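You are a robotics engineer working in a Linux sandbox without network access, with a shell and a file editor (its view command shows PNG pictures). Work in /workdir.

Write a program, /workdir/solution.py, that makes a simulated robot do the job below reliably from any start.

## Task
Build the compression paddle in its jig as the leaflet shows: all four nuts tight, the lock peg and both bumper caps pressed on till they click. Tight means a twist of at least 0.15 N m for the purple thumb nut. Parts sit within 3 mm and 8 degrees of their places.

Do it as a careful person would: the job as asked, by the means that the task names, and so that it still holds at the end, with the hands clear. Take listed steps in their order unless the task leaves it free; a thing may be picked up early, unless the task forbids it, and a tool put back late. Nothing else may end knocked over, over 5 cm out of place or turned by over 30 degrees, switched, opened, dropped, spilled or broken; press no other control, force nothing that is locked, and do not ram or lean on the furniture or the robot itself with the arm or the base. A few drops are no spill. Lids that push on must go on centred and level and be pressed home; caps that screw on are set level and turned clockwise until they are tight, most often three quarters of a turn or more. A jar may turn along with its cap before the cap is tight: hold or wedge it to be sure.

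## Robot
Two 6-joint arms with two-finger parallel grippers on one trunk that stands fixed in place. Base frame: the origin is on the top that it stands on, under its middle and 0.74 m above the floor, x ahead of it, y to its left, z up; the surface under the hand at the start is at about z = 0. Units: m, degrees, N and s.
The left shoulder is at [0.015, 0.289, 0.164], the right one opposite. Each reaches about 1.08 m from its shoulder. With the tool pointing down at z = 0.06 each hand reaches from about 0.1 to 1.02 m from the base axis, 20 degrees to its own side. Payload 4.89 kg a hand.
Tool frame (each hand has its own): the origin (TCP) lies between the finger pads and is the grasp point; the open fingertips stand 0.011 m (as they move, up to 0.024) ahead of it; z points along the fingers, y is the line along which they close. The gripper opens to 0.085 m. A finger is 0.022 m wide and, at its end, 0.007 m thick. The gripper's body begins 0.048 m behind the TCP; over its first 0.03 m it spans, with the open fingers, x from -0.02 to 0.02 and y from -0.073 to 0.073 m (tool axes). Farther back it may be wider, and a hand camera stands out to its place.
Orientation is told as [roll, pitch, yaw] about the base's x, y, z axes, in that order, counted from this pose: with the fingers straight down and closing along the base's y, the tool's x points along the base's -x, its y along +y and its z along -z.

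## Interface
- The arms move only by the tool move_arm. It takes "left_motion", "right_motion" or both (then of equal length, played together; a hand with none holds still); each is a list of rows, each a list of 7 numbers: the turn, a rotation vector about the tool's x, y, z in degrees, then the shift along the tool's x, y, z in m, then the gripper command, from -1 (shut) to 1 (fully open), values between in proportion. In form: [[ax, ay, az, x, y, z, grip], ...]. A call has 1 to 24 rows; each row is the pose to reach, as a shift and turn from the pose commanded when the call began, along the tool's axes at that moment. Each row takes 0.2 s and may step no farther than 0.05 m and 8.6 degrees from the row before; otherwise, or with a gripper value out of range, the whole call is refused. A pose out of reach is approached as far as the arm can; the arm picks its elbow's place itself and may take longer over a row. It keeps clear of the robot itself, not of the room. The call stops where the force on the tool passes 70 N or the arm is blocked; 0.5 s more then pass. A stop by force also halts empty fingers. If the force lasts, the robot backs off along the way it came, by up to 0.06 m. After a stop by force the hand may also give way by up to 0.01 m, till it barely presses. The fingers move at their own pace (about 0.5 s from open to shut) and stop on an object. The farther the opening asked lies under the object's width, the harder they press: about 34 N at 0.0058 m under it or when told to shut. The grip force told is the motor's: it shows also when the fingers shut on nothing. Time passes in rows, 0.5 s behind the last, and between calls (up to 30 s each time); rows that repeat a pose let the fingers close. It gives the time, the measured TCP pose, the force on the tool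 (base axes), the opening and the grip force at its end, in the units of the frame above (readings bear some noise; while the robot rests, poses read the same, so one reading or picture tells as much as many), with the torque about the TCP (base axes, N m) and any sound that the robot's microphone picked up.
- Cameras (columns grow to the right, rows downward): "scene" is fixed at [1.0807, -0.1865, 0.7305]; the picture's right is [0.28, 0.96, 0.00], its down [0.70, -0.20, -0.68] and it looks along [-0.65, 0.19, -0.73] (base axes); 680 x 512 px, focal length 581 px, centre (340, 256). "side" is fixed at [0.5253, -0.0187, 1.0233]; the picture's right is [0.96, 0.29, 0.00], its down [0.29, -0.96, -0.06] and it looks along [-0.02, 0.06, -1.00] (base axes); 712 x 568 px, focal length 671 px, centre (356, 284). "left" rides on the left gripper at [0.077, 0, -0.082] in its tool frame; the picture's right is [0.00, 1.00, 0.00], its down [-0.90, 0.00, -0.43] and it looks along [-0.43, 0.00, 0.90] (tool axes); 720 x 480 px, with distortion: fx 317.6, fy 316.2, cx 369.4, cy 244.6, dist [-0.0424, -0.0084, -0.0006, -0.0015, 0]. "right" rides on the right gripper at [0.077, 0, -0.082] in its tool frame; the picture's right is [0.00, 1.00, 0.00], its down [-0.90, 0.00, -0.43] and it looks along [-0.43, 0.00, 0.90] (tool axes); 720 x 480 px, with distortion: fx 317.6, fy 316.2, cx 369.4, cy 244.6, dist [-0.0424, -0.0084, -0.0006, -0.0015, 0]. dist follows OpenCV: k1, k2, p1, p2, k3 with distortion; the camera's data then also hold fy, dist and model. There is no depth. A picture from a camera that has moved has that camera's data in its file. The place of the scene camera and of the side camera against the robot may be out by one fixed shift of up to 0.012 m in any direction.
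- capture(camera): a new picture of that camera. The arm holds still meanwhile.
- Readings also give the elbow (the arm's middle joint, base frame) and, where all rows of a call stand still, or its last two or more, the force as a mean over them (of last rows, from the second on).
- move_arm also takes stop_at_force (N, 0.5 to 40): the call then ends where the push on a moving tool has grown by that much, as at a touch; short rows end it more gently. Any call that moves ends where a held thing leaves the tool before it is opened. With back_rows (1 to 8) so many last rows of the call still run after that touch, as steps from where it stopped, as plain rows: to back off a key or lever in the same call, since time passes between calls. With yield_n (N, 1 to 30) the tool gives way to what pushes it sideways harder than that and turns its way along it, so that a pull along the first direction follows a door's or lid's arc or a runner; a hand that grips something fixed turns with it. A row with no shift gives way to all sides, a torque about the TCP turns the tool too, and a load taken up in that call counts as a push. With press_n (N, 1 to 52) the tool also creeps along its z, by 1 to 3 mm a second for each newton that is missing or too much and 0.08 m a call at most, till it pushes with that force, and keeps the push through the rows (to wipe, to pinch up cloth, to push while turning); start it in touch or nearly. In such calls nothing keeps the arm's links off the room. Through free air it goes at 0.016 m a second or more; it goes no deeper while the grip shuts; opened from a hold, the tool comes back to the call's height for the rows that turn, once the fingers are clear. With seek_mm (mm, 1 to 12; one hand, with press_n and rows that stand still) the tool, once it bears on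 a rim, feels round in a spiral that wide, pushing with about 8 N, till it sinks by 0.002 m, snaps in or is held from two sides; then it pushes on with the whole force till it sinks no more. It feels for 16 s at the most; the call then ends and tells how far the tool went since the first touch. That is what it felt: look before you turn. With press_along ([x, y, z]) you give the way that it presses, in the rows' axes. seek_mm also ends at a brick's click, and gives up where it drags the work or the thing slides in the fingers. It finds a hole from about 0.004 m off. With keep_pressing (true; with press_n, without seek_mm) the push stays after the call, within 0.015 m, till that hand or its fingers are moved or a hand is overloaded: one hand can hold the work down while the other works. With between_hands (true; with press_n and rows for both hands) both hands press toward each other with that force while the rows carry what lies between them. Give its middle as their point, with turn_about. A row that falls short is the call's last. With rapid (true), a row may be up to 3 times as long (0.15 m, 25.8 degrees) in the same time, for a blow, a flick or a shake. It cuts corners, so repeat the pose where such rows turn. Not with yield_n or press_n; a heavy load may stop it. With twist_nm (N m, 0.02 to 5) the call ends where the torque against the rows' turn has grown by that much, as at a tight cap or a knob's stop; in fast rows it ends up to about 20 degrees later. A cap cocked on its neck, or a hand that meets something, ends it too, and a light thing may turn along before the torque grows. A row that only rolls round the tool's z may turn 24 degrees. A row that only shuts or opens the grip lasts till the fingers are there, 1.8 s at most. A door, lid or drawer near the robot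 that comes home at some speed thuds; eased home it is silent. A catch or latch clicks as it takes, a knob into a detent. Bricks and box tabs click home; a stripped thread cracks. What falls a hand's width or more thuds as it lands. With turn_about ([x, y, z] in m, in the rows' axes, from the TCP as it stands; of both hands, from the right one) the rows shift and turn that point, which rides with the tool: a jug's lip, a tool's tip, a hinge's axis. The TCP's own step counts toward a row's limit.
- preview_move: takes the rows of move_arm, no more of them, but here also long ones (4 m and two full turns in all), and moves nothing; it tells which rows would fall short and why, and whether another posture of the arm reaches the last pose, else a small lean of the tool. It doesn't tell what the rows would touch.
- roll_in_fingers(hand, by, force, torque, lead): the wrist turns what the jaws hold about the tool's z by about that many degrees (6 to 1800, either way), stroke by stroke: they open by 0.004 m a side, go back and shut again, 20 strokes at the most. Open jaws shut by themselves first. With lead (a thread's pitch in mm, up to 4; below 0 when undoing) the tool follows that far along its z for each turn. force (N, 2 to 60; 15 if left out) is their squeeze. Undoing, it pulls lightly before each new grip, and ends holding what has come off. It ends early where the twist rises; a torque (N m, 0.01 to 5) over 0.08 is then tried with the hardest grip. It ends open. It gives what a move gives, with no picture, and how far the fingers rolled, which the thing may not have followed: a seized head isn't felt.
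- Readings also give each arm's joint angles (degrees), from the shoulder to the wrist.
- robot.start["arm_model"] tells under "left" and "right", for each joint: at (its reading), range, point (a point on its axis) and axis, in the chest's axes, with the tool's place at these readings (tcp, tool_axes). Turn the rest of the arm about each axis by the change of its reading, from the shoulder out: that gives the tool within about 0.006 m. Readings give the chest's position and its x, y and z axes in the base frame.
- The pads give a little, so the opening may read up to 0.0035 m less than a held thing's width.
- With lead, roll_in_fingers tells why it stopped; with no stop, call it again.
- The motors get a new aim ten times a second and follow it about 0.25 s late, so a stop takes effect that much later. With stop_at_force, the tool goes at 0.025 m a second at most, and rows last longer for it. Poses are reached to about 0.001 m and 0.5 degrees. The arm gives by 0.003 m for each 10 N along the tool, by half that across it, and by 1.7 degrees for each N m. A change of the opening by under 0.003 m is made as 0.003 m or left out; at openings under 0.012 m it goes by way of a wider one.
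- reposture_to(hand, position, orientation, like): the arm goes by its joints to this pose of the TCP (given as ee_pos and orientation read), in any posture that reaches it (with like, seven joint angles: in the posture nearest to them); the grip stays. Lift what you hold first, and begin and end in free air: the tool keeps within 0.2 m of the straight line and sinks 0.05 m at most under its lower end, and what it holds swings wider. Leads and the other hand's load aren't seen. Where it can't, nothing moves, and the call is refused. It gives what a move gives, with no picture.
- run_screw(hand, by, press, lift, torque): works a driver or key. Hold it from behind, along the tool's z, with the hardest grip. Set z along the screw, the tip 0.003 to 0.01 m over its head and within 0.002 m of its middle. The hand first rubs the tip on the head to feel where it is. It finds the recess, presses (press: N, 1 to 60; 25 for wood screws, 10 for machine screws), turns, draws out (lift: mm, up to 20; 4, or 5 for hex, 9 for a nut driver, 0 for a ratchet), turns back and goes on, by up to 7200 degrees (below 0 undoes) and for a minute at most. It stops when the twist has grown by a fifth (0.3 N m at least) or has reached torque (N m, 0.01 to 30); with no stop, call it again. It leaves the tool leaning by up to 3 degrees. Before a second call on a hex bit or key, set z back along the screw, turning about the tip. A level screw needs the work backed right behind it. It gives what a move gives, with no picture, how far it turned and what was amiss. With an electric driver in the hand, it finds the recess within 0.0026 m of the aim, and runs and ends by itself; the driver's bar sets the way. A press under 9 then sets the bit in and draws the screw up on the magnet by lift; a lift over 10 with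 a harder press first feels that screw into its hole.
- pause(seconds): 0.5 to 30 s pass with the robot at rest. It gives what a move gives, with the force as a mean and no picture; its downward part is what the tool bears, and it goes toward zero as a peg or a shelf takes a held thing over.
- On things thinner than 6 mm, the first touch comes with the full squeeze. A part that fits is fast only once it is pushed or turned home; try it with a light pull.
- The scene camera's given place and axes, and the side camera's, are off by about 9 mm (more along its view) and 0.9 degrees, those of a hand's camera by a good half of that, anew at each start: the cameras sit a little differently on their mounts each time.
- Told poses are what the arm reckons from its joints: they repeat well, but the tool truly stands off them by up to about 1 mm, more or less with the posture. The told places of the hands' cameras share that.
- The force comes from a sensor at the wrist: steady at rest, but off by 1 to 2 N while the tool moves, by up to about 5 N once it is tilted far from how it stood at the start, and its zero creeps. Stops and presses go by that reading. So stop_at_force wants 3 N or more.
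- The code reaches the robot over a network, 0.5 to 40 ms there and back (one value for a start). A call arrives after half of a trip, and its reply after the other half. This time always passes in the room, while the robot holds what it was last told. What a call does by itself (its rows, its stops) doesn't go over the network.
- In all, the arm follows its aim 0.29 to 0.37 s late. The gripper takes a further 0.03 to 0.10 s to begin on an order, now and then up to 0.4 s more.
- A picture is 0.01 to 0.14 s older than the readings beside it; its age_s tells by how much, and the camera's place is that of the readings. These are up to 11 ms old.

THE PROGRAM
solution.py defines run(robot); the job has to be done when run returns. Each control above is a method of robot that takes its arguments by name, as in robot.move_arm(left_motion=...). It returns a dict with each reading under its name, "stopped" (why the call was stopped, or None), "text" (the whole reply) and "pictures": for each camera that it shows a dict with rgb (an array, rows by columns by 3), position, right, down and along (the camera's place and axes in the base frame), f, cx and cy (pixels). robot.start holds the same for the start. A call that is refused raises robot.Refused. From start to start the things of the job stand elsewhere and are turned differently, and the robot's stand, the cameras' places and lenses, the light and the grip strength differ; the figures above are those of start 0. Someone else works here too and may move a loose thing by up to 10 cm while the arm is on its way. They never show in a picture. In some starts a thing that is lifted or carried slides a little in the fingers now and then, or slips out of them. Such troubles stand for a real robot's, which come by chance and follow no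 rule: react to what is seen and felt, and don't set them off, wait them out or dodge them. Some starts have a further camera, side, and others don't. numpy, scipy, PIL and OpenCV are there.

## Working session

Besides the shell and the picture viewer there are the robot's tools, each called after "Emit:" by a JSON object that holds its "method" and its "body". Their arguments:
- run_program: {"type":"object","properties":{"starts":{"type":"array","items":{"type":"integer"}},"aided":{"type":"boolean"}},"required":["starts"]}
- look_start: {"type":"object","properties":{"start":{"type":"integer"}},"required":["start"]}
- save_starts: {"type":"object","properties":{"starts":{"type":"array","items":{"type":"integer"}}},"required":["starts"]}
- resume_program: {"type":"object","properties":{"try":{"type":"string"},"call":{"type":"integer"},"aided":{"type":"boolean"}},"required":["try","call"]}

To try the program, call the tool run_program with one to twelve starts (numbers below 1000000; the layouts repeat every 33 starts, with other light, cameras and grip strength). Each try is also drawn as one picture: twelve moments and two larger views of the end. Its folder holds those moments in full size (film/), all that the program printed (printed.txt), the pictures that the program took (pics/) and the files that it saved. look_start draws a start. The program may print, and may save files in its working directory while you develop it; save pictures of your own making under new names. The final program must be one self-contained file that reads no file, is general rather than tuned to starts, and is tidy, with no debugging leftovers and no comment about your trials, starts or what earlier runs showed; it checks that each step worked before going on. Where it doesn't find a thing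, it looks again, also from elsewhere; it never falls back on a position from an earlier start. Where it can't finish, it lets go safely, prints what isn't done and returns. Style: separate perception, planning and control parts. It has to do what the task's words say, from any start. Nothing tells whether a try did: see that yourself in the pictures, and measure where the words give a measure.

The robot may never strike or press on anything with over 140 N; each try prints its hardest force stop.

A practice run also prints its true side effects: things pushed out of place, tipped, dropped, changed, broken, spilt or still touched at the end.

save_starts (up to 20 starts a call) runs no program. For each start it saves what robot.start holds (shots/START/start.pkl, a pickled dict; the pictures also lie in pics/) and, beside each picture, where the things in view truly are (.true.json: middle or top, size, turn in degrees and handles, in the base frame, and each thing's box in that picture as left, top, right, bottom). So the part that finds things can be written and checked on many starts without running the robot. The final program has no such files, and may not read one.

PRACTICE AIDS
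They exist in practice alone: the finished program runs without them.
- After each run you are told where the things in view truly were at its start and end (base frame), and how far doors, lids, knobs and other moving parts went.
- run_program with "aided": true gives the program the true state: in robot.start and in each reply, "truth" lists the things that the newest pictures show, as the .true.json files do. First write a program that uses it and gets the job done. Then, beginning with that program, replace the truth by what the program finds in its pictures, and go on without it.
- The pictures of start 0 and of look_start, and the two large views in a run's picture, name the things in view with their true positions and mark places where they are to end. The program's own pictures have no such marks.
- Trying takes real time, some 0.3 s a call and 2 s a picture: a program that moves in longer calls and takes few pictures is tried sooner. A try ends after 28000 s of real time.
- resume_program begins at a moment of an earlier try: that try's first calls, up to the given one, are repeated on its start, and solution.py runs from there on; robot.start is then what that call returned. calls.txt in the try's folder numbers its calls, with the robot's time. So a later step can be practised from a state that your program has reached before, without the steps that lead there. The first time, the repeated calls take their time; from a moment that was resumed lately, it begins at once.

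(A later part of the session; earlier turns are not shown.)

```bash
cd /workdir && cat src/d_parts.py src/e_fit.py
```

```text
# ---------------------------------------------------------------------------
# Perception: what the things look like (mm; each stands on z = 0 of its own frame)
# ---------------------------------------------------------------------------
class Pattern:
    """A thing's look from above.

    Each zone is (colour, height, points, share that scores 0, share that scores 1); the zones' scores multiply.
    `room` holds the half sizes within which no second one is sought, `least` the lowest score of a find.
    """

    def __init__(self, zones, yaws, room, least):
        self.zones, self.yaws, self.room, self.least = zones, yaws, room, least


def patch(x, y, step=1.0):
    return np.array(list(product(*(np.linspace(a, b, int(abs(b - a) / step) + 1) for a, b in (x, y)))))


def ring(inner, outer, y=0.0):
    points = patch((-outer, outer), (-outer, outer))
    return points[(np.hypot(*points.T) >= inner) & (np.hypot(*points.T) <= outer)] + (0, y)


def frame(x, y, width, step=1.0):
    points = patch((-x - width, x + width), (-y - width, y + width), step)
    return points[(np.abs(points[:, 0]) >= x) | (np.abs(points[:, 1]) >= y)]


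def mirrored(points):
    return np.r_[points, points * (-1, 1)]


def on_leaflet(x, height):
    """The strip of the leaning sheet that lies at this height."""
    return patch(x, (-height * LEAFLET_SLANT - 2, -height * LEAFLET_SLANT + 2), 2.0)


TRAY_FLOOR = 4 * MM
TRAY = Shape(("blue", Box((-110, 110), (-140, 140), (0, 12), "skyline", 4.0, 14.0)))
TRAY_RIM = Shape(*(("blue", Box((s * 106, s * 110), (-140, 140), (8, 12))) for s in SIDES),
                 *(("blue", Box((-110, 110), (s * 136, s * 140), (8, 12))) for s in SIDES))
TRAY_PATTERN = Pattern([("blue", 12, frame(96, 126, 10, 2.0), 0.0, 1.0),
                        ("blue", 12, frame(114, 144, 10, 2.0), 0.8, 0.0)], range(0, 180, 3), (150, 180), 0.35)

LEAFLET_LEAN = 26.8
LEAFLET_SLANT = np.tan(np.radians(LEAFLET_LEAN))
SHEET = Shape(("paper", Box((-210, 210), (-297, 0), (-0.5, 0), "top", 5.0, 5.0)), spacing=10.0)
SHEET_ON_LEAFLET = Pose(R=turn(X_AXIS, LEAFLET_LEAN - 90))
LEAFLET_PATTERN = Pattern([("grey", 12, on_leaflet((-205, 205), 12), 0.2, 1.0),
                           ("grey", 60, on_leaflet((-205, 205), 60), 0.2, 1.0),
                           ("bare", 0, patch((-205, 205), (6, 16), 2.0), 0.0, 1.0),
                           ("table", 12, mirrored(on_leaflet((218, 240), 12)), 0.0, 1.0)],
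                          range(0, 360, 3), (200, 100), 0.25)


class Kind:
    """A kind of thing. `width` is what the fingers span; a kind with a `radius` is round about its z."""

    def __init__(self, name, colour, shape, patterns, width, height, radius=None, two_ended=False):
        self.name, self.colour, self.shape, self.patterns = name, colour, shape, patterns
        self.width, self.height, self.radius = width * MM, height * MM, radius and radius * MM
        self.two_ended = two_ended


def round_kind(name, colour, radius, height, *rims, two_ended=False):
    shape = Shape((colour, Cylinder(0, 0, radius, (0, height))), *((colour, rim) for rim in rims))
    gap = max(1.5 * radius, 15)
    pattern = Pattern([(colour, 12, ring(0, 0.85 * radius), 0.1, 1.0), (colour, 12, ring(gap, gap + 5), 0.6, 0.0)],
                      [0], (gap, gap), 0.25)
    return Kind(name, colour, shape, [pattern], 2 * radius, height, radius, two_ended)


JIG_FLOOR = 9 * MM
JIG = Kind("jig", "dark", Shape(
    ("dark", Box((-95, 95), (-93, 93), (0, 8.75), "skyline", 3.0, 5.0)),
    ("orange", Rim(0, -43, 44.7, 17, bore=False, spacing=3.0)),
    ("orange", Cylinder(0, -43, 44.7, (9, 17), "none")),
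    *(("orange", Box((s * 51, s * 69), y, (9, 35), "none")) for s in SIDES for y in ((-61, -55), (-31, -25))),
    *(("orange", Box((s * 50, s * 82), (30, 84), (9, 19.5), "none")) for s in SIDES), spacing=6.0),
    [Pattern([("dark", 9, patch((-85, 85), (-83, 83), 4.0), 0.2, 0.9), ("bare", 9, frame(105, 103, 8, 4.0), 0.0, 1.0),
              ("orange", 17, ring(36, 49, -43), 0.0, 0.4)], range(0, 360, 4), (90, 90), 0.2)], 186, 9)

CUP = Kind("cup", "purple", Shape(
    *(("purple", Box((s * 38, s * 70.8), (-10.9, 10.9), (18, 28), spacing=1.2)) for s in SIDES),
    *(("grey", Cylinder(s * 60, 0, 3, (28, 46), "none")) for s in SIDES),
    ("grey", Cylinder(0, 0, 40, (0, 28), "none"))),
    [Pattern([("purple", 28, patch((42, 69), (-9, 9)), 0.2, 0.9), ("purple", 28, patch((-69, -42), (-9, 9)), 0.2, 0.9),
              ("purple", 28, ring(0, 32), 0.5, 0.0), ("purple", 28, mirrored(frame(16, 16, 6) + (60, 0)), 0.7, 0.1)],
             range(0, 180, 3), (90, 60), 0.2)], 80, 28)

BLOCK = Kind("block", "grey", Shape(
    ("grey", Box((-75, 75), (-20, 20), (0, 28), "top")),
    *(("grey", Rim(s * 30, 0, 6.45, 28)) for s in SIDES),
    *(("grey", Cylinder(s * 60, 0, 3, (28, 46), "none")) for s in SIDES),
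    ("grey", Cylinder(0, 0, 4, (28, 36), "none"))),
    [Pattern([("grey", 28, patch((-73, 73), (-18, 18), 2.0), 0.5, 1.0), ("grey", 28, frame(79, 24, 8, 2.0), 0.7, 0.0),
              ("bare", 14, frame(88, 33, 8, 2.0), 0.0, 0.6)], range(0, 180, 3), (90, 35), 0.2)], 40, 28)

ARM_HOLES, ARM_POST = (64.75, -35.25), -68.75
ARM = Kind("side arm", "grey", Shape(
    ("grey", Box((-78.9, 78.9), (-9.05, 9.05), (0, 12), "top", 1.5)),
    *(("grey", Rim(x, 0, 3.7, 12, spacing=0.7)) for x in ARM_HOLES),
    ("grey", Cylinder(ARM_POST, 0, 4, (12, 20), "none"))),
    [Pattern([("grey", 12, patch((-77, 77), (-7, 7)), 0.3, 1.0), ("grey", 12, frame(82, 12, 6), 0.5, 0.0),
              ("grey", 12, patch((83, 91), (-7, 7)), 1.3, 0.0), ("grey", 12, patch((-91, -83), (-7, 7)), 1.3, 0.0),
              ("bare", 6, frame(85, 15, 6), 0.0, 0.6)], range(0, 180, 2), (100, 15), 0.15)], 18, 12, two_ended=True)

NUT = round_kind("nut", "purple", 12, 14, Rim(0, 0, 3.2, 14, spacing=0.7))
CAP = round_kind("cap", "teal", 8.45, 14, two_ended=True)
RED_PIN = round_kind("red pin", "red", 6, 24)
YELLOW_PIN = round_kind("yellow pin", "yellow", 6, 24)

PEG_STANDING = Pattern([("grey", 30, ring(0, 4), 0.3, 1.0), ("grey", 30, ring(14, 19), 0.6, 0.0),
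                        ("bare", 8, ring(18, 26), 0.0, 0.7)], [0], (20, 20), 0.4)
PEG_LYING = Pattern([("grey", 16, patch((-14, -2), (-5.5, 5.5)), 0.2, 1.0), ("grey", 16, patch((0, 13), (-2, 2)), 0.1, 1.0),
                     ("grey", 16, patch((8, 11), (-4.5, 4.5)), 0.0, 1.0),
                     ("grey", 16, np.r_[patch((1, 5), (5.5, 8)), patch((1, 5), (-8, -5.5))], 1.5, 0.0),
                     ("grey", 16, frame(17, 10, 4), 0.6, 0.0), ("bare", 8, frame(19, 13, 6), 0.0, 0.6)],
                    range(0, 360, 6), (22, 15), 0.3)
PEG = Kind("lock peg", "grey", Shape(
    ("grey", Cylinder(0, 0, 9, (0, 14.5), "none")), ("grey", Cylinder(0, 0, 5, (14.5, 21.5), "none")),
    ("grey", Cylinder(0, 0, 8, (21.5, 26.5), "none")), ("grey", Cylinder(0, 0, 5, (26.5, 30), "top", 0.6))),
    [PEG_LYING, PEG_STANDING], 18, 30, 9, two_ended=True)

PARTS = {CUP: 1, BLOCK: 1, ARM: 2, NUT: 4, CAP: 2, RED_PIN: 1, YELLOW_PIN: 1, PEG: 1}


# ---------------------------------------------------------------------------
# Perception: fitting a shape's edges to pictures
# ---------------------------------------------------------------------------
class Matches:
    """Model points (in the thing's frame) with the picture's edge found for each."""

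    def __init__(self, view, points, pixels, normals, weights, looked_for):
        self.view, self.points, self.pixels, self.normals = view, points, pixels, normals
        self.weights, self.looked_for = weights, looked_for

    def misfit(self, pose, camera=None):
        return ((self.view.project(pose.at(self.points), camera) - self.pixels) * self.normals).sum(1)


def edges_in_sight(view, shape, pose, border, screens):
    eye = view.camera.p
    edges, colours = shape.visible_edges(pose.local(eye))
    world = pose.at(edges.point)
    clear = view.contains(view.project(world), border)
    for screen, place in [(gripper(view.opening), view.tool), *screens]:
        clear &= ~screen.hides(place.local(world + 1.5 * MM * unit(eye - world)), place.local(eye), 0.7 * MM)
    return edges[clear], colours[clear]


def match_edges(view, shape, pose, reach, screens=()):
    """Look across each visible edge of the shape, up to `reach` pixels, for the colour step that ends its face."""
    edges, colours = edges_in_sight(view, shape, pose, reach + 4, screens)
    pixels = view.project(pose.at(edges.point))
    if not len(pixels):
        return Matches(view, edges.point, pixels, pixels, np.zeros(0), 0)
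    tangent = unit(view.project(pose.at(edges.point + 1e-4 * edges.along)) - pixels + 1e-12)
    normal = np.c_[-tangent[:, 1], tangent[:, 0]]
    outward = view.project(pose.at(edges.point + 1e-4 * edges.out)) - pixels
    normal *= np.where((normal * outward).sum(1) < 0, -1, 1)[:, None]

    step, pad = 0.5, 5
    offsets = np.arange(-int(reach / step) - pad, int(reach / step) + pad + 1) * step
    line = pixels[:, None] + offsets[None, :, None] * normal[:, None]
    profile = sum(view.sample(line + k * tangent[:, None]) for k in (-0.8, 0, 0.8)) / 3
    slope = ndimage.gaussian_filter1d(profile, 1.2, axis=1, order=1, mode="nearest") / step
    luma = slope @ LUMA
    strength = np.sqrt(luma ** 2 + 0.35 * ((slope - luma[..., None]) ** 2).sum(-1))
    inner, outer = profile[:, 1:-2 * pad + 1], profile[:, 2 * pad - 1:-1]
    belief = np.zeros(inner.shape[:2])
    for colour in set(colours):
        belief[colours == colour] = edge_belief(colour, inner[colours == colour], outer[colours == colour])
    before, here, after = (strength[:, pad + k:strength.shape[1] - pad + k] for k in (-1, 0, 1))
    score = (here >= before) * (here > after) * belief * here / (here + 8.0) * (here > 1.5)
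    score *= np.exp(-0.5 * (offsets[pad:-pad] / (0.8 * reach)) ** 2)
    rows, best = np.arange(len(score)), score.argmax(1)
    a, b, c = before[rows, best], here[rows, best], after[rows, best]
    shift = offsets[pad:-pad][best] + step * 0.5 * (a - c) / np.minimum(a - 2 * b + c, -1e-6)
    found = score[rows, best] > 0.05
    weights = belief[rows, best] * b / (b + 5.0)
    return Matches(view, edges.point[found], (pixels + shift[:, None] * normal)[found], normal[found],
                   weights[found], len(pixels))


def improve(misfit, unknowns, freedom, weights, reach):
    """Robust Gauss-Newton steps; `freedom` tells how far from zero each unknown may be."""
    residual = misfit(unknowns)
    jacobian = np.stack([(misfit(unknowns + 1e-6 * e) - residual) / 1e-6 for e in np.eye(len(unknowns))], 1)
    step = np.zeros(len(unknowns))
    for scale in np.geomspace(reach, max(0.7, reach / 3), 6):
        left = residual + jacobian @ step
        w = weights / (1 + (left / scale) ** 2) ** 2
        normal = jacobian.T @ (jacobian * w[:, None]) + np.diag(freedom ** -2)
        step -= np.linalg.solve(normal, jacobian.T @ (w * left) + (unknowns + step) * freedom ** -2)
    return unknowns + step


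class Fit:
    """A fitted pose, with the number and the share of the looked-for edge points that agree with it."""

    def __init__(self, pose, agreeing, looked_for):
        self.pose, self.agreeing, self.share = pose, agreeing, agreeing / max(looked_for, 1)


def freedom_of(x=0.0, y=0.0, z=0.0, roll=0.0, pitch=0.0, yaw=0.0):
    """How far a pose may shift (mm) and turn (degrees) in a fit."""
    return np.r_[np.array([x, y, z]) * MM, np.radians([roll, pitch, yaw])] + 1e-7


ON_SURFACE = freedom_of(x=20, y=20, yaw=15)


def fit_pose(views, shape, start, freedom=ON_SURFACE, axes=np.eye(3), reaches=(8, 5, 3, 2), screens=(), pivot=None):
    """Refine a pose by its edges, shifting it along the given axes and turning it about the pivot."""
    pivot = start.p if pivot is None else pivot

    def placed(step):
        R = Rotation.from_rotvec(axes @ step[3:]).as_matrix()
        return Pose(pivot + axes @ step[:3] + R @ (start.p - pivot), R @ start.R)

    def misfit(step):
        return np.concatenate([m.misfit(placed(step)) for m in matches])

    total = np.zeros(6)
    for reach in reaches:
        matches = [match_edges(view, shape, placed(total), reach, screens) for view in views]
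        weights = np.concatenate([m.weights for m in matches])
        if len(weights) < 8:
            return Fit(start, 0, 1)
        total = improve(misfit, total, freedom, weights, reach)
    agreeing = int(((np.abs(misfit(total)) < 1.0) & (weights > 0.15)).sum())
    return Fit(placed(total), agreeing, sum(m.looked_for for m in matches))


def calibrate(views, jig, screens=()):
    """Find the camera's true place on its tool, and the jig's pose, from pictures of the jig taken from all sides."""
    lens = views[0].lens
    freedom = np.r_[freedom_of(5, 5, 5, 1, 1, 1), freedom_of(x=20, y=20, yaw=5)]

    def misfit(step):
        mount, place = lens.NOMINAL.nudged(step[:6]), jig.nudged(step[6:])
        return np.concatenate([m.misfit(place, m.view.tool @ mount) for m in matches])

    total = np.zeros(12)
    rough = [fit_pose([view], JIG.shape, jig, freedom_of(20, 20, 10, yaw=5), reaches=(20, 12, 6, 3), screens=screens)
             for view in views]
    matches = [match_edges(view, JIG.shape, fit.pose, 2, screens) for view, fit in zip(views, rough)]
    for reach in (20, 6, 4, 2, 2):
        total = improve(misfit, total, freedom, np.concatenate([m.weights for m in matches]), reach)
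        lens.mount = lens.NOMINAL.nudged(total[:6])
        matches = [match_edges(view, JIG.shape, jig.nudged(total[6:]), max(2, reach / 2), screens) for view in views]
    return Fit(jig.nudged(total[6:]), int((np.abs(misfit(total)) < 1.0).sum()), sum(m.looked_for for m in matches))
```

```bash
cd /workdir && cat src/f_bench.py
```

```text
# ---------------------------------------------------------------------------
# Perception: finding the things, and the model of the bench
# ---------------------------------------------------------------------------
LEAST_SHARE = 0.5


class Part:
    """One thing where it was last seen; `quality` tells, from 0 to 1, how well it was recognised."""

    def __init__(self, kind, pose, quality=1.0):
        self.kind, self.pose, self.quality = kind, pose, quality

    @property
    def centre(self):
        return self.pose.at([0, 0, self.kind.height / 2])

    @property
    def bottom(self):
        return self.pose.at(self.kind.shape.corners)[:, 2].min()

    @property
    def upright(self):
        return self.pose.tilt < 30

    @property
    def lying(self):
        return 30 <= self.pose.tilt < 150

    @property
    def screen(self):
        return self.kind.shape, self.pose

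    def covers(self, xy, colour):
        """Whether a piece of this colour lies over the spot."""
        start = self.pose.local([[xy[0], xy[1], -0.01]])
        return any(piece.blocks(start, UP[None] @ self.pose.R, 4 * MM)[0] for name, piece in self.kind.shape.pieces
                   if name == colour and not isinstance(piece, Rim))


def resting(kind, xy, floor, yaw, tilt=0):
    """The pose of a part with its middle over xy: upright, on its side with its top toward `yaw`, or upside down."""
    axes = turn(UP, yaw) @ turn(Y_AXIS, tilt)
    middle = np.array([xy[0], xy[1], floor + (kind.radius if tilt == 90 else kind.height / 2)])
    return Pose(middle - axes[:, 2] * kind.height / 2, axes)


def best_views(views, point, count):
    """The pictures that show the point best."""
    def rank(view):
        sight = view.camera.p - point
        return (sight @ sight) ** 2 / max(sight[2], 1e-3)
    shown = [view for view in views if view.shows(point)]
    return sorted(shown, key=rank)[:count]


def poses_by_outline(view, kind, xy, floor):
    """The standing and the lying pose of a round, coloured part whose outlines agree best with the picture."""
    middle = np.r_[xy, floor + kind.height / 2]
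    size = int(0.03 * view.focal[0] / np.linalg.norm(view.camera.p - middle))
    corner = np.round(view.project(middle)) - size
    pixels = np.stack(np.meshgrid(*[np.arange(0, 2 * size, 0.5)] * 2), -1) + corner
    seen = membership(kind.colour, view.sample(pixels))
    labels, count = ndimage.label(ndimage.binary_fill_holes(seen > 0.5))
    if not count:
        return [resting(kind, xy, floor, 0)]
    blob = labels == 1 + np.argmin([np.linalg.norm(np.subtract(c, 2 * size))
                                    for c in ndimage.center_of_mass(labels > 0, labels, range(1, count + 1))])
    sight, eye = view.ray(pixels[blob].mean(0)), view.camera.p

    def placed(yaw, tilt):
        height = Part(kind, resting(kind, xy, floor, yaw, tilt)).centre[2]
        return resting(kind, eye + sight * (height - eye[2]) / sight[2], floor, yaw, tilt)

    def overlap(pose):
        outline = np.round((view.project(pose.at(kind.shape.corners)) - corner) * 32).astype(np.int32)
        model = cv2.fillConvexPoly(np.zeros(blob.shape, np.uint8), cv2.convexHull(outline), 1, cv2.LINE_8, 4) > 0
        return (model & blob).sum() / (model | blob).sum()

    return [placed(0, 0), max((placed(yaw, 90) for yaw in range(0, 180, 10)), key=overlap)]


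def shows_bore(view, kind, pose):
    """Whether the top of a standing part is dark in its middle, as where its bore faces up."""
    inner, outer = ((view.sample(view.project(pose.at(np.c_[points * MM, [kind.height] * len(points)]))) @ LUMA).mean()
                    for points in (ring(0, 2), ring(5, 6.5)))
    return inner < 0.6 * outer


def settle(views, kind, pattern, xy, yaw, floor, screens):
    """Turn the find of a pattern into a fitted pose."""
    views = best_views(views, np.r_[xy, floor + kind.height], 2)
    if not views:
        return Fit(resting(kind, xy, floor, yaw), 0, 1)
    if pattern is PEG_LYING:
        return Fit(resting(kind, xy, floor, yaw, 90), 1, 1)
    if kind.radius and kind is not PEG:
        starts = poses_by_outline(views[0], kind, xy, floor)
    else:
        starts = [resting(kind, xy, floor, yaw + flip) for flip in ((0, 180) if kind is ARM else (0,))]
    reaches = (4, 3, 2) if kind.radius else (8, 5, 3, 2)
    fit = max((fit_pose(views, kind.shape, start, reaches=reaches, screens=screens, pivot=Part(kind, start).centre)
               for start in starts), key=lambda f: f.share)
    if kind is CAP and fit.pose.tilt < 30 and shows_bore(views[0], kind, fit.pose):
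        fit.pose = resting(kind, fit.pose.p, floor, 0, 180)
    return fit


def sharpen(part, views, screens):
    """Fit a loose part to close pictures from different sides; these also tell its height."""
    fit = fit_pose(views, part.kind.shape, part.pose, freedom_of(5, 5, 1.5, yaw=5), reaches=(3, 2, 2), screens=screens,
                   pivot=part.centre)
    if fit.share > LEAST_SHARE and (part.upright or part.kind is not PEG):
        part.pose = fit.pose


def fit_in_hand(view, kind, pose):
    """Fit a held part, whose pose in the tool's frame was `pose`; it can slide and swing between the pads."""
    fit = fit_pose([view], kind.shape, view.tool @ pose, freedom_of(x=3, y=0.3, z=3, pitch=3), view.tool.R,
                   (3, 2, 2), pivot=view.tool.at([0, 0, fingertip_reach(view.opening) - 5 * MM]))
    fit.pose = view.tool.inverse() @ fit.pose
    return fit


class Bench:
    """What is known of the table and the things on it. `built` holds the jig and the parts in it, by name."""

    def __init__(self):
        self.leaflet = self.table = None
        self.trays, self.loose, self.built = [], [], {}
        self.clutter = np.zeros((0, 3))

    @property
    def jig(self):
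        return self.built[JIG.name].pose

    @property
    def parts(self):
        return self.loose + list(self.built.values())

    @property
    def screens(self):
        return [(SHEET, self.leaflet @ SHEET_ON_LEAFLET)] if self.leaflet else []

    def screens_round(self, part):
        """The things that may hide this part."""
        near = [other for other in self.parts if other is not part and flat_distance(other.centre, part.centre) < 0.2]
        return self.screens + [other.screen for other in near]

    def wanted(self, kind):
        return PARTS[kind] - sum(part.kind is kind for part in self.built.values())

    def on_table(self, xy, margin=0.0):
        return cv2.pointPolygonTest(self.table, (float(xy[0]), float(xy[1])), True) > margin

    def over_jig(self, xy, margin=0.0):
        return bool(np.all(np.abs(self.jig.local([xy[0], xy[1], 0])[:2]) < np.array([0.095, 0.093]) + margin))

    def floor(self, xy):
        if self.over_jig(xy):
            return JIG_FLOOR
        inside = any(np.all(np.abs(tray.local([xy[0], xy[1], 0])[:2]) < (0.108, 0.138)) for tray in self.trays)
        return TRAY_FLOOR if inside else 0.0

    def find_jig(self, views, centre, half):
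        for _, xy, yaw in TopView(views, centre, half, 4 * MM).search(JIG.patterns[0], count=1):
            self.built[JIG.name] = Part(JIG, Pose.level((*xy, 0), yaw))

    def find_leaflet(self, views, centre, half):
        for _, xy, yaw in TopView(views, centre, half, 4 * MM).search(LEAFLET_PATTERN, count=1):
            fit = fit_pose(views, SHEET, Pose.level((*xy, 0), yaw) @ SHEET_ON_LEAFLET, reaches=(10, 6, 4, 3))
            self.leaflet = fit.pose @ SHEET_ON_LEAFLET.inverse()

    def find_furnishings(self, views, centre, half):
        """Find the table's outline, the trays, and any large pink heap."""
        top = TopView(views, centre, half, 4 * MM, self.screens)
        bare = ndimage.binary_opening(top.layer("bare", 0.0) > 0.7, iterations=5)
        labels, _ = ndimage.label(ndimage.binary_dilation(bare, iterations=6))
        largest = labels == 1 + np.argmax(np.bincount(labels.ravel())[1:])
        self.table = cv2.convexHull(top.xy[bare & largest].astype(np.float32))
        self.trays = [fit_pose(views, TRAY, Pose.level((*xy, 0), yaw), screens=self.screens).pose
                      for _, xy, yaw in top.search(TRAY_PATTERN, count=2)]
        heaps = [(z, ndimage.binary_opening(top.layer("purple", z) > 0.7, iterations=6)) for z in (0.03, 0.06, 0.09)]
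        self.clutter = np.concatenate([np.insert(top.xy[::3, ::3][heap[::3, ::3]], 2, z, 1) for z, heap in heaps])

    def update(self, views, centre, half):
        """Bring the loose parts up to date round the centre; returns those that were seen."""
        top = TopView(views, centre, half, 1.5 * MM if half < 0.2 else 2 * MM, self.screens)
        self.loose = [old for old in self.loose if not self.vacated(top, old)]
        seen = []
        for kind in filter(self.wanted, PARTS):
            fresh = self.detect(views, top, kind)
            self.loose = fresh + [old for old in self.loose if old.kind is not kind or all(
                flat_distance(old.centre, part.centre) > 0.8 * kind.width for part in fresh)]
            seen += fresh
        doubles = sorted((part for part in self.loose if part.kind is PEG), key=lambda part: -part.quality)[1:]
        self.loose = [part for part in self.loose if part not in doubles]
        return [part for part in seen if part not in doubles]

    def track(self, part, view):
        """Whether the picture shows a part's edges where they were."""
        fit = fit_pose([view], part.kind.shape, part.pose, reaches=(4, 3, 2), screens=self.screens_round(part),
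                       pivot=part.centre)
        found = fit.share > 0.6 and fit.agreeing > 25 and (part.upright or part.kind is not PEG)
        if found:
            part.pose = fit.pose
        return found

    def detect(self, views, top, kind):
        others = list(self.built.values()) + [part for part in self.loose if part.kind.width > 1.5 * kind.width
                                              or part.kind is ARM and kind is PEG]
        found = []
        for pattern in kind.patterns:
            for score, xy, yaw in top.search(pattern, 2 * MM, 10):
                taken = any(other.covers(xy, kind.colour) for other in others + found)
                if taken or not self.lies_in_the_open(top, kind, xy):
                    continue
                fit = settle(views, kind, pattern, xy, yaw, self.floor(xy), self.screens)
                if fit.share > LEAST_SHARE:
                    found.append(Part(kind, fit.pose, score * fit.share))
        return found

    def lies_in_the_open(self, top, kind, xy):
        """A part lies on the table, in front of the leaflet; a small one has bare ground round it, or the jig."""
        x, y, _ = self.leaflet.local([xy[0], xy[1], 0])
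        if not self.on_table(xy, -0.01) or np.hypot(*xy) < 0.065 or abs(x) < 0.215 and y < 0.003:
            return False
        if not kind.radius or self.over_jig(xy, 0.02):
            return True
        return top.read(top.layer("bare", 2 * MM), xy + ring(20, 28) * MM).mean() > 0.3

    def vacated(self, top, part):
        middle = part.centre[:2] + ring(0, 4) * MM
        if part.kind is CUP:
            middle = np.concatenate([middle + s * 0.05 * part.pose.R[:2, 0] for s in SIDES])
        return top.read(top.layer("bare", round(part.centre[2] + 0.004, 2)), middle).mean() > 0.85

    def refit(self, name, views, screens=()):
        """Bring the pose of the jig, or of a part in it, up to date."""
        part = self.built[name]
        fit = fit_pose(views, part.kind.shape, part.pose, freedom_of(x=0.5, y=0.5, yaw=0.4), reaches=(4, 3, 2),
                       screens=self.screens_round(part) + list(screens))
        if fit.share > LEAST_SHARE and fit.agreeing > 30:
            part.pose = fit.pose
        return fit
```

```bash
cd /workdir && cat src/g_arm.py src/gg_room.py
```

```text
# ---------------------------------------------------------------------------
# Planning: an arm's reach, and the room that it needs
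# ---------------------------------------------------------------------------
FULL_OPENING = 0.085
ROLL_LIMIT = 168.0


class Linkage:
    """One arm in its elbow-up posture, with the tool hanging beyond the wrist."""

    def __init__(self, start, side):
        model = start["arm_model"][side]
        point = np.array(model["point"]) + start["chest position"]
        tcp, across = np.array(model["tcp"]) + start["chest position"], np.array(model["axis"][1])
        self.sign = 1 if side == "left" else -1
        self.base, self.ranges = point[0], np.array(model["range"])
        self.shoulder_offset, self.elbow_offset, self.wrist_offset = (
            abs((point[i] - point[0]) @ across) for i in (1, 3, 5))
        self.upper, self.fore = (np.linalg.norm(np.cross(point[b] - point[a], across)) for a, b in ((1, 3), (3, 4)))
        self.wrist = abs((point[6] - point[5]) @ np.array(model["axis"][5]))
        self.tool = abs((tcp - point[5]) @ np.array(model["tool_axes"])[:, 2])

    def posture(self, position, pointing):
        return Posture(self, np.asarray(position, float), np.asarray(pointing, float))

    def roll(self, pose):
        """How far the last joint stands from the middle of its range."""
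        rest = self.posture(pose.p, pose.R[:, 2]).rest_axes
        return bearing(rest.T @ pose.R[:, 0])

    def pose(self, position, pointing, roll):
        return Pose(position, self.posture(position, pointing).rest_axes @ turn(UP, roll))

    def line(self, start, goal, pace, turn_pace):
        """Poses along a straight line, with the tool turned the way that keeps the last joint in its range."""
        rolls = self.roll(start), self.roll(goal)

        def between(share):
            return self.pose(start.p + share * (goal.p - start.p),
                             unit(start.R[:, 2] + share * (goal.R[:, 2] - start.R[:, 2])),
                             rolls[0] + share * (rolls[1] - rolls[0]))

        fine = [between(share) for share in np.linspace(0, 1, 13)]
        sharpest = 12 * max(a.angle_to(b) for a, b in zip(fine, fine[1:]))
        count = max(1, int(np.ceil(max(np.linalg.norm(goal.p - start.p) / pace, sharpest / turn_pace))))
        return [between(i / count) for i in range(1, count + 1)]

    def parked(self):
        """High over its own shoulder, leaning away from the bench."""
        ahead = heading(-self.sign * 14)
        inward = -self.sign * np.cross(UP, ahead)
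        return self.pose(self.base * (1, 1, 0) + 0.22 * ahead + self.wrist_offset * inward + 0.56 * UP, -UP, 0)


class Posture:
    """Where an arm's joints are while its tool is at a position and points a given way."""

    def __init__(self, arm, position, pointing):
        self.arm, self.pointing = arm, pointing
        self.hub = position - arm.tool * pointing
        radius = flat_distance(self.hub, arm.base)
        self.swing = bearing(self.hub - arm.base) + arm.sign * np.degrees(np.arcsin(min(1, arm.wrist_offset / radius)))
        ahead, left = heading(self.swing), heading(self.swing + 90)
        self.inward = -arm.sign * left
        self.outward = unit(np.cross(pointing, left))
        self.rest_axes = np.c_[-self.outward, np.cross(self.outward, pointing), pointing]
        self.wrist = self.hub - arm.wrist * self.outward
        out, up = (self.wrist - arm.base) @ ahead, self.wrist[2] - arm.base[2]
        span = np.hypot(out, up)
        self.bend, lift = (float(np.degrees(np.arccos(np.clip(cosine, -1, 1)))) for cosine in (
            (span ** 2 - arm.upper ** 2 - arm.fore ** 2) / (2 * arm.upper * arm.fore),
            (span ** 2 + arm.upper ** 2 - arm.fore ** 2) / (2 * arm.upper * span)))
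        self.lean = 90 - np.degrees(np.arctan2(up, out)) - lift
        self.elbow = arm.base + arm.upper * (turn(left, self.lean) @ UP)
        self.reachable = radius > arm.wrist_offset + 0.05 and out > 0.02 and 18 < self.bend < 160

    def joints(self, roll):
        """The seven joint readings of this posture."""
        arm = self.arm
        drop = np.degrees(np.arctan2(self.outward[2], self.outward @ heading(self.swing)))
        sideways = np.degrees(np.arccos(self.pointing @ self.inward))
        return [-arm.sign * self.swing, self.lean, 0.0, self.bend, self.lean + self.bend + drop, sideways,
                -arm.sign * roll]

    def allows(self, roll):
        joints = np.array(self.joints(roll))[[0, 1, 4, 5]]
        low, high = self.arm.ranges[[0, 1, 4, 5]].T
        return self.reachable and abs(roll) <= ROLL_LIMIT and bool(np.all((joints > low + 4) & (joints < high - 4)))

    def links(self):
        """Capsules (end, end, radius) round the links, from the foot to the flange."""
        arm, inward = self.arm, self.inward
        shoulder, forearm = arm.shoulder_offset * inward, arm.elbow_offset * inward
        wrist_end = self.wrist - arm.wrist_offset * inward
        return [(arm.base * (1, 1, 0), arm.base + 0.02 * UP, 0.070),
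                (arm.base, arm.base + 1.1 * shoulder, 0.062),
                (arm.base + shoulder, self.elbow + shoulder, 0.058),
                (self.elbow + forearm, self.elbow + 1.1 * shoulder, 0.060),
                (self.elbow + forearm, wrist_end + forearm, 0.042),
                (wrist_end - 0.012 * inward, self.wrist, 0.044),
                (self.wrist - 0.015 * self.outward, self.hub, 0.044),
                (self.hub - 0.015 * self.pointing, self.hub + (arm.tool - 0.115) * self.pointing, 0.044)]


TRUNK = Shape(("grey", Cylinder(0, 0, 56, (0, 70))), ("dark", Box((-140, 72), (-36, 36), (60, 112))),
              ("dark", Cylinder(-10, 0, 30, (112, 600))), spacing=10.0)
HAND_CAMERA = Box((35, 105), (-25, 25), (-125, -65))
AMPLE_GAP, TRAVEL_GAP, LEAST_GAP = 20 * MM, 8 * MM, 1.2 * MM


def beads(links):
    """Balls (x, y, z, radius) that fill the capsules."""
    return np.array([(*point, radius + 2 * MM) for a, b, radius in links
                     for point in np.linspace(a, b, int(np.linalg.norm(b - a) / 0.025) + 2)])


def padded(points, radius):
    return np.c_[points, np.full(len(points), radius)]


@lru_cache(None)
def hand_boxes(opening):
    return Shape(*gripper(opening).pieces, ("black", HAND_CAMERA)).bounds


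def box_gap(balls, pose, lows, highs):
    """The least distance between the balls and boxes that stand in the pose's frame."""
    points, reach = pose.local(balls[:, :3]), balls[:, 3:] + AMPLE_GAP
    near = np.all((points > lows.min(0) - reach) & (points < highs.max(0) + reach), 1)
    if not near.any():
        return AMPLE_GAP
    outside = np.maximum(np.maximum(lows[:, None] - points[near], points[near] - highs[:, None]), 0)
    return float((np.sqrt((outside ** 2).sum(-1).min(0)) - balls[near, 3]).min())


class Room:
    """The space that one arm may use: all but the things on the bench, the trunk and the other arm."""

    def __init__(self, arm, bench, other_links, but=None):
        self.arm, self.bench = arm, bench
        low = [part.pose.at(part.kind.shape.skin) for part in bench.parts if part is not but]
        low += [tray.at(TRAY_RIM.skin) for tray in bench.trays]
        groups = [padded(np.concatenate([np.zeros((0, 3))] + low), 0.0), padded(TRUNK.skin, 4 * MM),
                  padded(bench.clutter, 20 * MM), padded(beads(other_links)[:, :3], 0.08)]
        groups += [padded(pose.at(shape.skin), 7 * MM) for shape, pose in bench.screens]
        self.balls = np.concatenate(groups)
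        self.floor_plan = cKDTree(self.balls[self.balls[:, 2] < 0.2, :2])
        self.trees = [(cKDTree(group[:, :3]), group[0, 3]) for group in groups if len(group)]

    def gap(self, tool, opening, load=None):
        """How much room is left round the arm and its load, up to AMPLE_GAP; below zero if the pose is impossible."""
        posture = self.arm.posture(tool.p, tool.R[:, 2])
        if not posture.allows(bearing(posture.rest_axes.T @ tool.R[:, 0])):
            return -1.0
        links = posture.links()
        moving, own = beads(links[2:]), beads(links[:5]) + (0, 0, 0, 6 * MM)
        gaps = [(tree.query(moving[:, :3], distance_upper_bound=radius + 0.09)[0] - moving[:, 3]).min() - radius - 4 * MM
                for tree, radius in self.trees]
        gaps += [(moving[:, 2] - moving[:, 3]).min() - 10 * MM, tool.at(HAND_CAMERA.corners())[:, 2].min() - 8 * MM]
        balls = np.concatenate([self.balls, own])
        gaps.append(box_gap(balls, tool, *hand_boxes(round(opening, 3))))
        if load:
            gaps.append(box_gap(balls, tool @ load.pose, *load.kind.shape.bounds))
        return min(AMPLE_GAP, *gaps)

    def route(self, start, goal, opening, load=None):
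        """The poses to pass on the lowest clear way to the goal, or None."""
        ends = [(pose.p, max(self.gap(pose, opening, load), -0.01) - 1 * MM) for pose in (start, goal)]

        def clear(vias):
            for a, b in zip([start] + vias, vias):
                for pose in self.arm.line(a, b, 0.015, 8.0):
                    wanted = min(TRAVEL_GAP, *(gap + 0.15 * np.linalg.norm(pose.p - p) for p, gap in ends))
                    if self.gap(pose, opening, load) < wanted:
                        return False
            return True

        if clear([goal]):
            return [goal]
        hub = self.arm.pose(self.bench.jig.p, -UP, (self.arm.roll(start) + self.arm.roll(goal)) / 2)
        for rise in (0.0, 0.015, 0.03, 0.05, 0.08, 0.12, 0.17, 0.24):
            height = min(start.p[2], goal.p[2]) + rise
            up, over = (pose.at_height(max(pose.p[2], height)) for pose in (start, goal))
            for vias in ([up, over], [up, hub.at_height(height), over], [hub.at_height(height)]):
                if clear(vias + [goal]):
                    return vias + [goal]
        return None

    def viewpoint(self, point, now, distance, across=None):
        """A pose from which the camera sees the point, if possible from another side than it does from `across`."""
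        def cost(pose, tilt):
            same_side = across is not None and pose.R[:2, 0] @ across.R[:2, 0] > 0.35
            ahead = self.arm.roll(across) if across is not None else self.arm.roll(pose)
            turning = abs(self.arm.roll(pose) - self.arm.roll(now)) + abs(self.arm.roll(pose) - ahead)
            return 6 * abs(tilt) + 400 * same_side + turning

        options = []
        for tilt, yaw in product((0, -25, 25, 45), YAWS):
            axes = leaning(yaw, tilt)
            pose = Pose(point - axes[:, 2] * distance, axes)
            options.append((cost(pose, tilt), pose))
        for _, pose in sorted(options, key=lambda option: option[0]):
            if self.gap(pose, FULL_OPENING) >= TRAVEL_GAP:
                return pose
        return None

    def has_room_for(self, part):
        footprint = part.pose.at(part.kind.shape.skin)[::3, :2]
        return self.floor_plan.query(footprint)[0].min() > 8 * MM and all(
            self.bench.on_table(xy, 0.02) for xy in part.pose.at(part.kind.shape.corners)[::4])

    def free_spots(self, near, radius):
        """Level spots with this much room, within easy reach, the nearest first."""
        grid = patch(*((c - 0.36, c + 0.36) for c in self.bench.jig.p[:2]), 0.012)
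        reach = np.linalg.norm(grid - self.arm.base[:2], axis=1)
        room = self.floor_plan.query(grid)[0]
        cost = np.linalg.norm(grid - near[:2], axis=1) - 3 * np.minimum(room, radius + 0.025)
        cost[(room < radius) | (reach < 0.3) | (reach > 0.8)] = np.inf
        while np.isfinite(cost.min()):
            spot = grid[cost.argmin()]
            if self.bench.on_table(spot, radius + 0.03):
                cost[np.linalg.norm(grid - spot, axis=1) < 0.035] = np.inf
                yield spot
            else:
                cost[cost.argmin()] = np.inf


# ---------------------------------------------------------------------------
# Planning: grasps and transfers
# ---------------------------------------------------------------------------
YAWS = range(0, 360, 15)
FINGER_HALF_WIDTH = 11.0
HOVER = 0.06
GOOD_GAP = 5 * MM
HOLDS = {  # for an upright part, as {choice: cost}: fingertips over its foot (mm), shift (mm), turn (degrees)
    CUP: ({14: 0, 20: 2}, {0: 0}, {0: 0, 15: 0.2, -15: 0.2, 30: 0.4, -30: 0.4, 45: 0.8, -45: 0.8}),
    BLOCK: ({10: 0, 16: 2}, {0: 0, 12: 3, -12: 3}, {0: 0}),
    ARM: ({2.5: 0, 9: 8}, {0: 0, 18: 3, -18: 3}, {0: 0}),
    NUT: ({3: 0, 9.5: 4}, {0: 0, 4: 2, -4: 2}, None),
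    CAP: ({3: 0, 9.5: 4}, {0: 0, 5: 2, -5: 2}, None),
    PEG: ({5: 0, 9.5: 1}, {0: 0, 5: 2, -5: 2}, None),
    RED_PIN: ({14: 0}, {0: 0, 6: 2, -6: 2}, None),
    YELLOW_PIN: ({14: 0}, {0: 0, 6: 2, -6: 2}, None),
}
SLACKS = {12: 0, 7: 2}
TILTS = {0: 0, -15: 3, 15: 3, -30: 4, 30: 4, 45: 6, 55: 8}


def leaning(yaw, tilt):
    """The tool's axes, leaning about the line along which it closes; a positive tilt lifts the camera's side."""
    return turn(UP, yaw) @ turn(Y_AXIS, tilt) @ FINGERS_DOWN


class Grasp:
    """A way to take a part where it is.

    The closed fingertips end `height` over its underside and `shift` beside its middle, and open `slack` wider than
    `width` (mm). The part is to be turned over by `tip` degrees about the line along which the fingers close.
    """

    def __init__(self, part, cost, yaw, tilt, height, shift, width, slack, tip=0):
        self.part, self.cost, self.tip = part, cost * MM, tip
        self.yaw, self.tilt, self.height, self.shift = yaw, tilt, height, shift
        self.width, self.opening = width, width + slack * MM

    @cached_property
    def tool(self):
        lean, axes = FINGER_HALF_WIDTH * np.sin(np.radians(self.tilt)), leaning(self.yaw, self.tilt)
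        offset = heading(self.yaw) * (self.shift - lean) + UP * (self.height + abs(lean))
        tips = np.r_[self.part.centre[:2], self.part.bottom] + offset * MM
        return Pose(tips - axes[:, 2] * fingertip_reach(self.width), axes)

    @property
    def held(self):
        """The part's pose in the tool's frame."""
        return self.tool.inverse() @ self.part.pose

    @property
    def plain(self):
        """Upright, centred and as deep as the part allows."""
        return self.tilt == self.shift == 0 and self.height == min(HOLDS[self.part.kind][0])


def carrying_grasps(part):
    """Grasps that keep the part's attitude."""
    kind = part.kind
    heights, shifts, turns = HOLDS[kind]
    if part.lying:
        top = bearing(part.pose.R[:, 2])
        heights, shifts = {2: 0, 9.5: 4} if kind.radius > 8 * MM else {2: 0}, {0: 0, 4: 1, -4: 1}
        spans = [(top + yaw, kind.height if yaw % 180 else kind.width, yaw % 180 / 45) for yaw in range(0, 360, 90)]
    elif kind.radius:
        spans = [(yaw, kind.width, 0) for yaw in YAWS]
    else:
        spans = [(part.pose.yaw + yaw + flip, kind.width, cost) for yaw, cost in turns.items() for flip in (0, 180)]
    slacks = {5: 0} if kind is CUP else SLACKS
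    return [Grasp(part, cost + TILTS[tilt] + heights[height] + shifts[shift] + slacks[slack],
                  yaw, tilt, height, shift, width, slack)
            for (yaw, width, cost), tilt, height, shift, slack in product(spans, TILTS, heights, shifts, slacks)]


def turning_grasps(part):
    """Grasps that stand a lying part up, or lay one down that stands on its head."""
    kind = part.kind
    if part.lying:
        foot = bearing(-part.pose.R[:, 2])
        return [Grasp(part, cost + extra, foot + flip, tilt, 1.5, kind.height / MM / 2 + shift, kind.width, slack, 90)
                for flip in ((0,) if kind.two_ended else (0, 180)) for slack, cost in SLACKS.items()
                for tilt, shift, extra in ((-30, -17.5, 0), (-20, -16.5, 2))]
    return [Grasp(part, cost, yaw, 60, 2.5, 16.5 - kind.radius / MM, kind.width, slack, -90)
            for yaw in YAWS for slack, cost in SLACKS.items()]


class Transfer:
    """A grasp, and the pose in which its part is to be let go: in its seat (`final`), or on a free spot."""

    def __init__(self, grasp, goal, final=False):
        self.grasp, self.goal, self.final = grasp, goal, final


class Planner:
    """Plans how a part gets to its seat from the tool's pose `now`; `barred` are tool poses that have failed."""

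    def __init__(self, room, now, barred):
        self.room, self.now, self.barred = room, now, barred

    def access(self, tool, width, opening):
        """The least gap while the fingers come down to the tool's pose and close, or open and go up."""
        gap = self.room.gap(tool, width)
        for height in (0.0, HOVER, 0.012, 0.03):
            if gap >= LEAST_GAP:
                gap = min(gap, self.room.gap(tool.raised(height), opening))
        return gap

    def penalty(self, tool):
        return 20 * MM * sum(flat_distance(tool.p, bad.p) < 0.008 and tool.angle_to(bad) < 20 for bad in self.barred)

    def usable(self, grasps):
        """The grasps for which there is room, the best first."""
        def cost(grasp):
            return grasp.cost + abs(wrap(grasp.yaw + 180 - self.now.yaw)) / 200 * MM

        waiting = []
        for grasp in sorted(grasps, key=cost):
            while waiting and waiting[0][0] <= cost(grasp):
                yield waiting.pop(0)[1]
            gap = self.access(grasp.tool, grasp.width, grasp.opening)
            if gap >= LEAST_GAP:
                waiting.append((cost(grasp) + max(0.0, GOOD_GAP - gap) + self.penalty(grasp.tool), grasp))
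                waiting.sort(key=lambda entry: entry[0])
        yield from (grasp for _, grasp in waiting)

    def best_of(self, tools, width, opening, sweep=(0,), near=None):
        """The index of the tool pose with the most room and the least turning, or None."""
        arm, losses = self.room.arm, []
        for tool in tools:
            gap = self.access(tool, width, opening)
            for roll in sweep:
                if gap >= LEAST_GAP and roll:
                    gap = min(gap, self.room.gap(tool @ Pose(R=turn(UP, roll)), opening))
            turning = abs(arm.roll(tool) - arm.roll(near or self.now)) / 200 * MM
            losses.append(max(0.0, GOOD_GAP - gap) + turning + self.penalty(tool) if gap >= LEAST_GAP else np.inf)
        return int(np.argmin(losses)) if np.isfinite(min(losses)) else None

    def to_seat(self, part, step, tries):
        seats = [step.seat(self.room.bench) @ Pose(R=turn(UP, yaw)) for yaw in step.turns]
        grasps = [grasp for grasp in carrying_grasps(part) if grasp.plain or not part.kind.radius]
        for grasp in islice(self.usable(grasps), 2 if part.kind.radius else tries):
            tools = [seat @ grasp.held.inverse() for seat in seats]
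            best = self.best_of(tools, grasp.width, grasp.opening, step.sweep, grasp.tool)
            if best is not None:
                return Transfer(grasp, seats[best], final=True)
        return None

    def to_free_spot(self, grasp, step, near):
        """Where to set the part down so that it can be taken again in a better way."""
        part, kind = grasp.part, grasp.part.kind
        for spot in islice(self.room.free_spots(near, kind.width / 2 + 0.026), 12):
            for spin in sorted(YAWS, key=lambda yaw: abs(wrap(yaw))):
                turned = Part(kind, Pose(R=turn(UP, spin) @ turn(grasp.tool.R[:, 1], grasp.tip) @ part.pose.R))
                shift = np.r_[spot - turned.centre[:2], self.room.bench.floor(spot) - turned.bottom]
                rested = Part(kind, turned.pose.shifted(shift))
                tool = rested.pose @ grasp.held.inverse()
                if self.penalty(tool) or not self.room.has_room_for(rested):
                    continue
                if self.access(tool, grasp.width, grasp.opening) < 3 * MM:
                    continue
                onward = self.to_seat(rested, step, 6) if rested.upright else next(self.usable(turning_grasps(rested)), None)
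                if onward and self.room.route(grasp.tool.raised(HOVER), tool.raised(HOVER / 2), grasp.width,
                                              Part(kind, grasp.held)):
                    return Transfer(grasp, rested.pose)
        return None

    def plan(self, part, step):
        """The next transfer of a part on its way to the step's seat, or None."""
        if part.upright and (direct := self.to_seat(part, step, 30)):
            return direct
        for grasps in ([] if part.upright else turning_grasps(part), carrying_grasps(part)):
            for grasp in islice(self.usable(grasps), 6):
                if transfer := self.to_free_spot(grasp, step, part.centre):
                    return transfer
        return None


# ---------------------------------------------------------------------------
# Planning: the steps of the leaflet
# ---------------------------------------------------------------------------
class Step:
    """One part to put in. Its seat lies at `offset` (mm) in the frame of its base, or of both its bases.

    On its way down it meets the work `entry` mm over the seat, and rests `rest` mm over it till it is fastened.
    """

    def __init__(self, name, kind, bases, offset, entry, rest=0.0):
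        self.name, self.kind, self.bases = name, kind, bases
        self.offset, self.entry, self.rest = Pose(np.array(offset) * MM), entry * MM, rest * MM
        self.turns = YAWS if kind.radius else (0,) if kind.two_ended else (0, 180)
        self.sweep = range(-120, 121, 30) if kind is NUT else (0,)

    def seat(self, bench):
        first, *others = (bench.built[name].pose @ self.offset for name in self.bases)
        if not others:
            return first
        along = first.p - others[0].p
        return Pose.level((first.p + others[0].p) / 2 - unit(along) * np.mean(ARM_HOLES) * MM, bearing(along))


NAMED_SIDES = {"left": -1, "right": 1}
STEPS = (
    Step("cup", CUP, ["jig"], (0, -43, 10), 7),
    Step("block", BLOCK, ["jig"], (0, 57, 10), 9.5),
    *(Step(f"{side} arm", ARM, ["block", "cup"], (60 * s, 0, 28), 18) for side, s in NAMED_SIDES.items()),
    *(Step(f"{side} nut on the {base}", NUT, [base], (60 * s, 0, 40), 6, 6)
      for base in ("block", "cup") for side, s in NAMED_SIDES.items()),
    Step("yellow pin", YELLOW_PIN, ["block"], (30, 0, 17), 11),
    Step("red pin", RED_PIN, ["block"], (-30, 0, 17), 11),
    Step("lock peg", PEG, ["block"], (0, 0, 28), 8, 8),
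    *(Step(f"{side} cap", CAP, [f"{side} arm"], (ARM_POST, 0, 12), 8, 5.5) for side in NAMED_SIDES))
```

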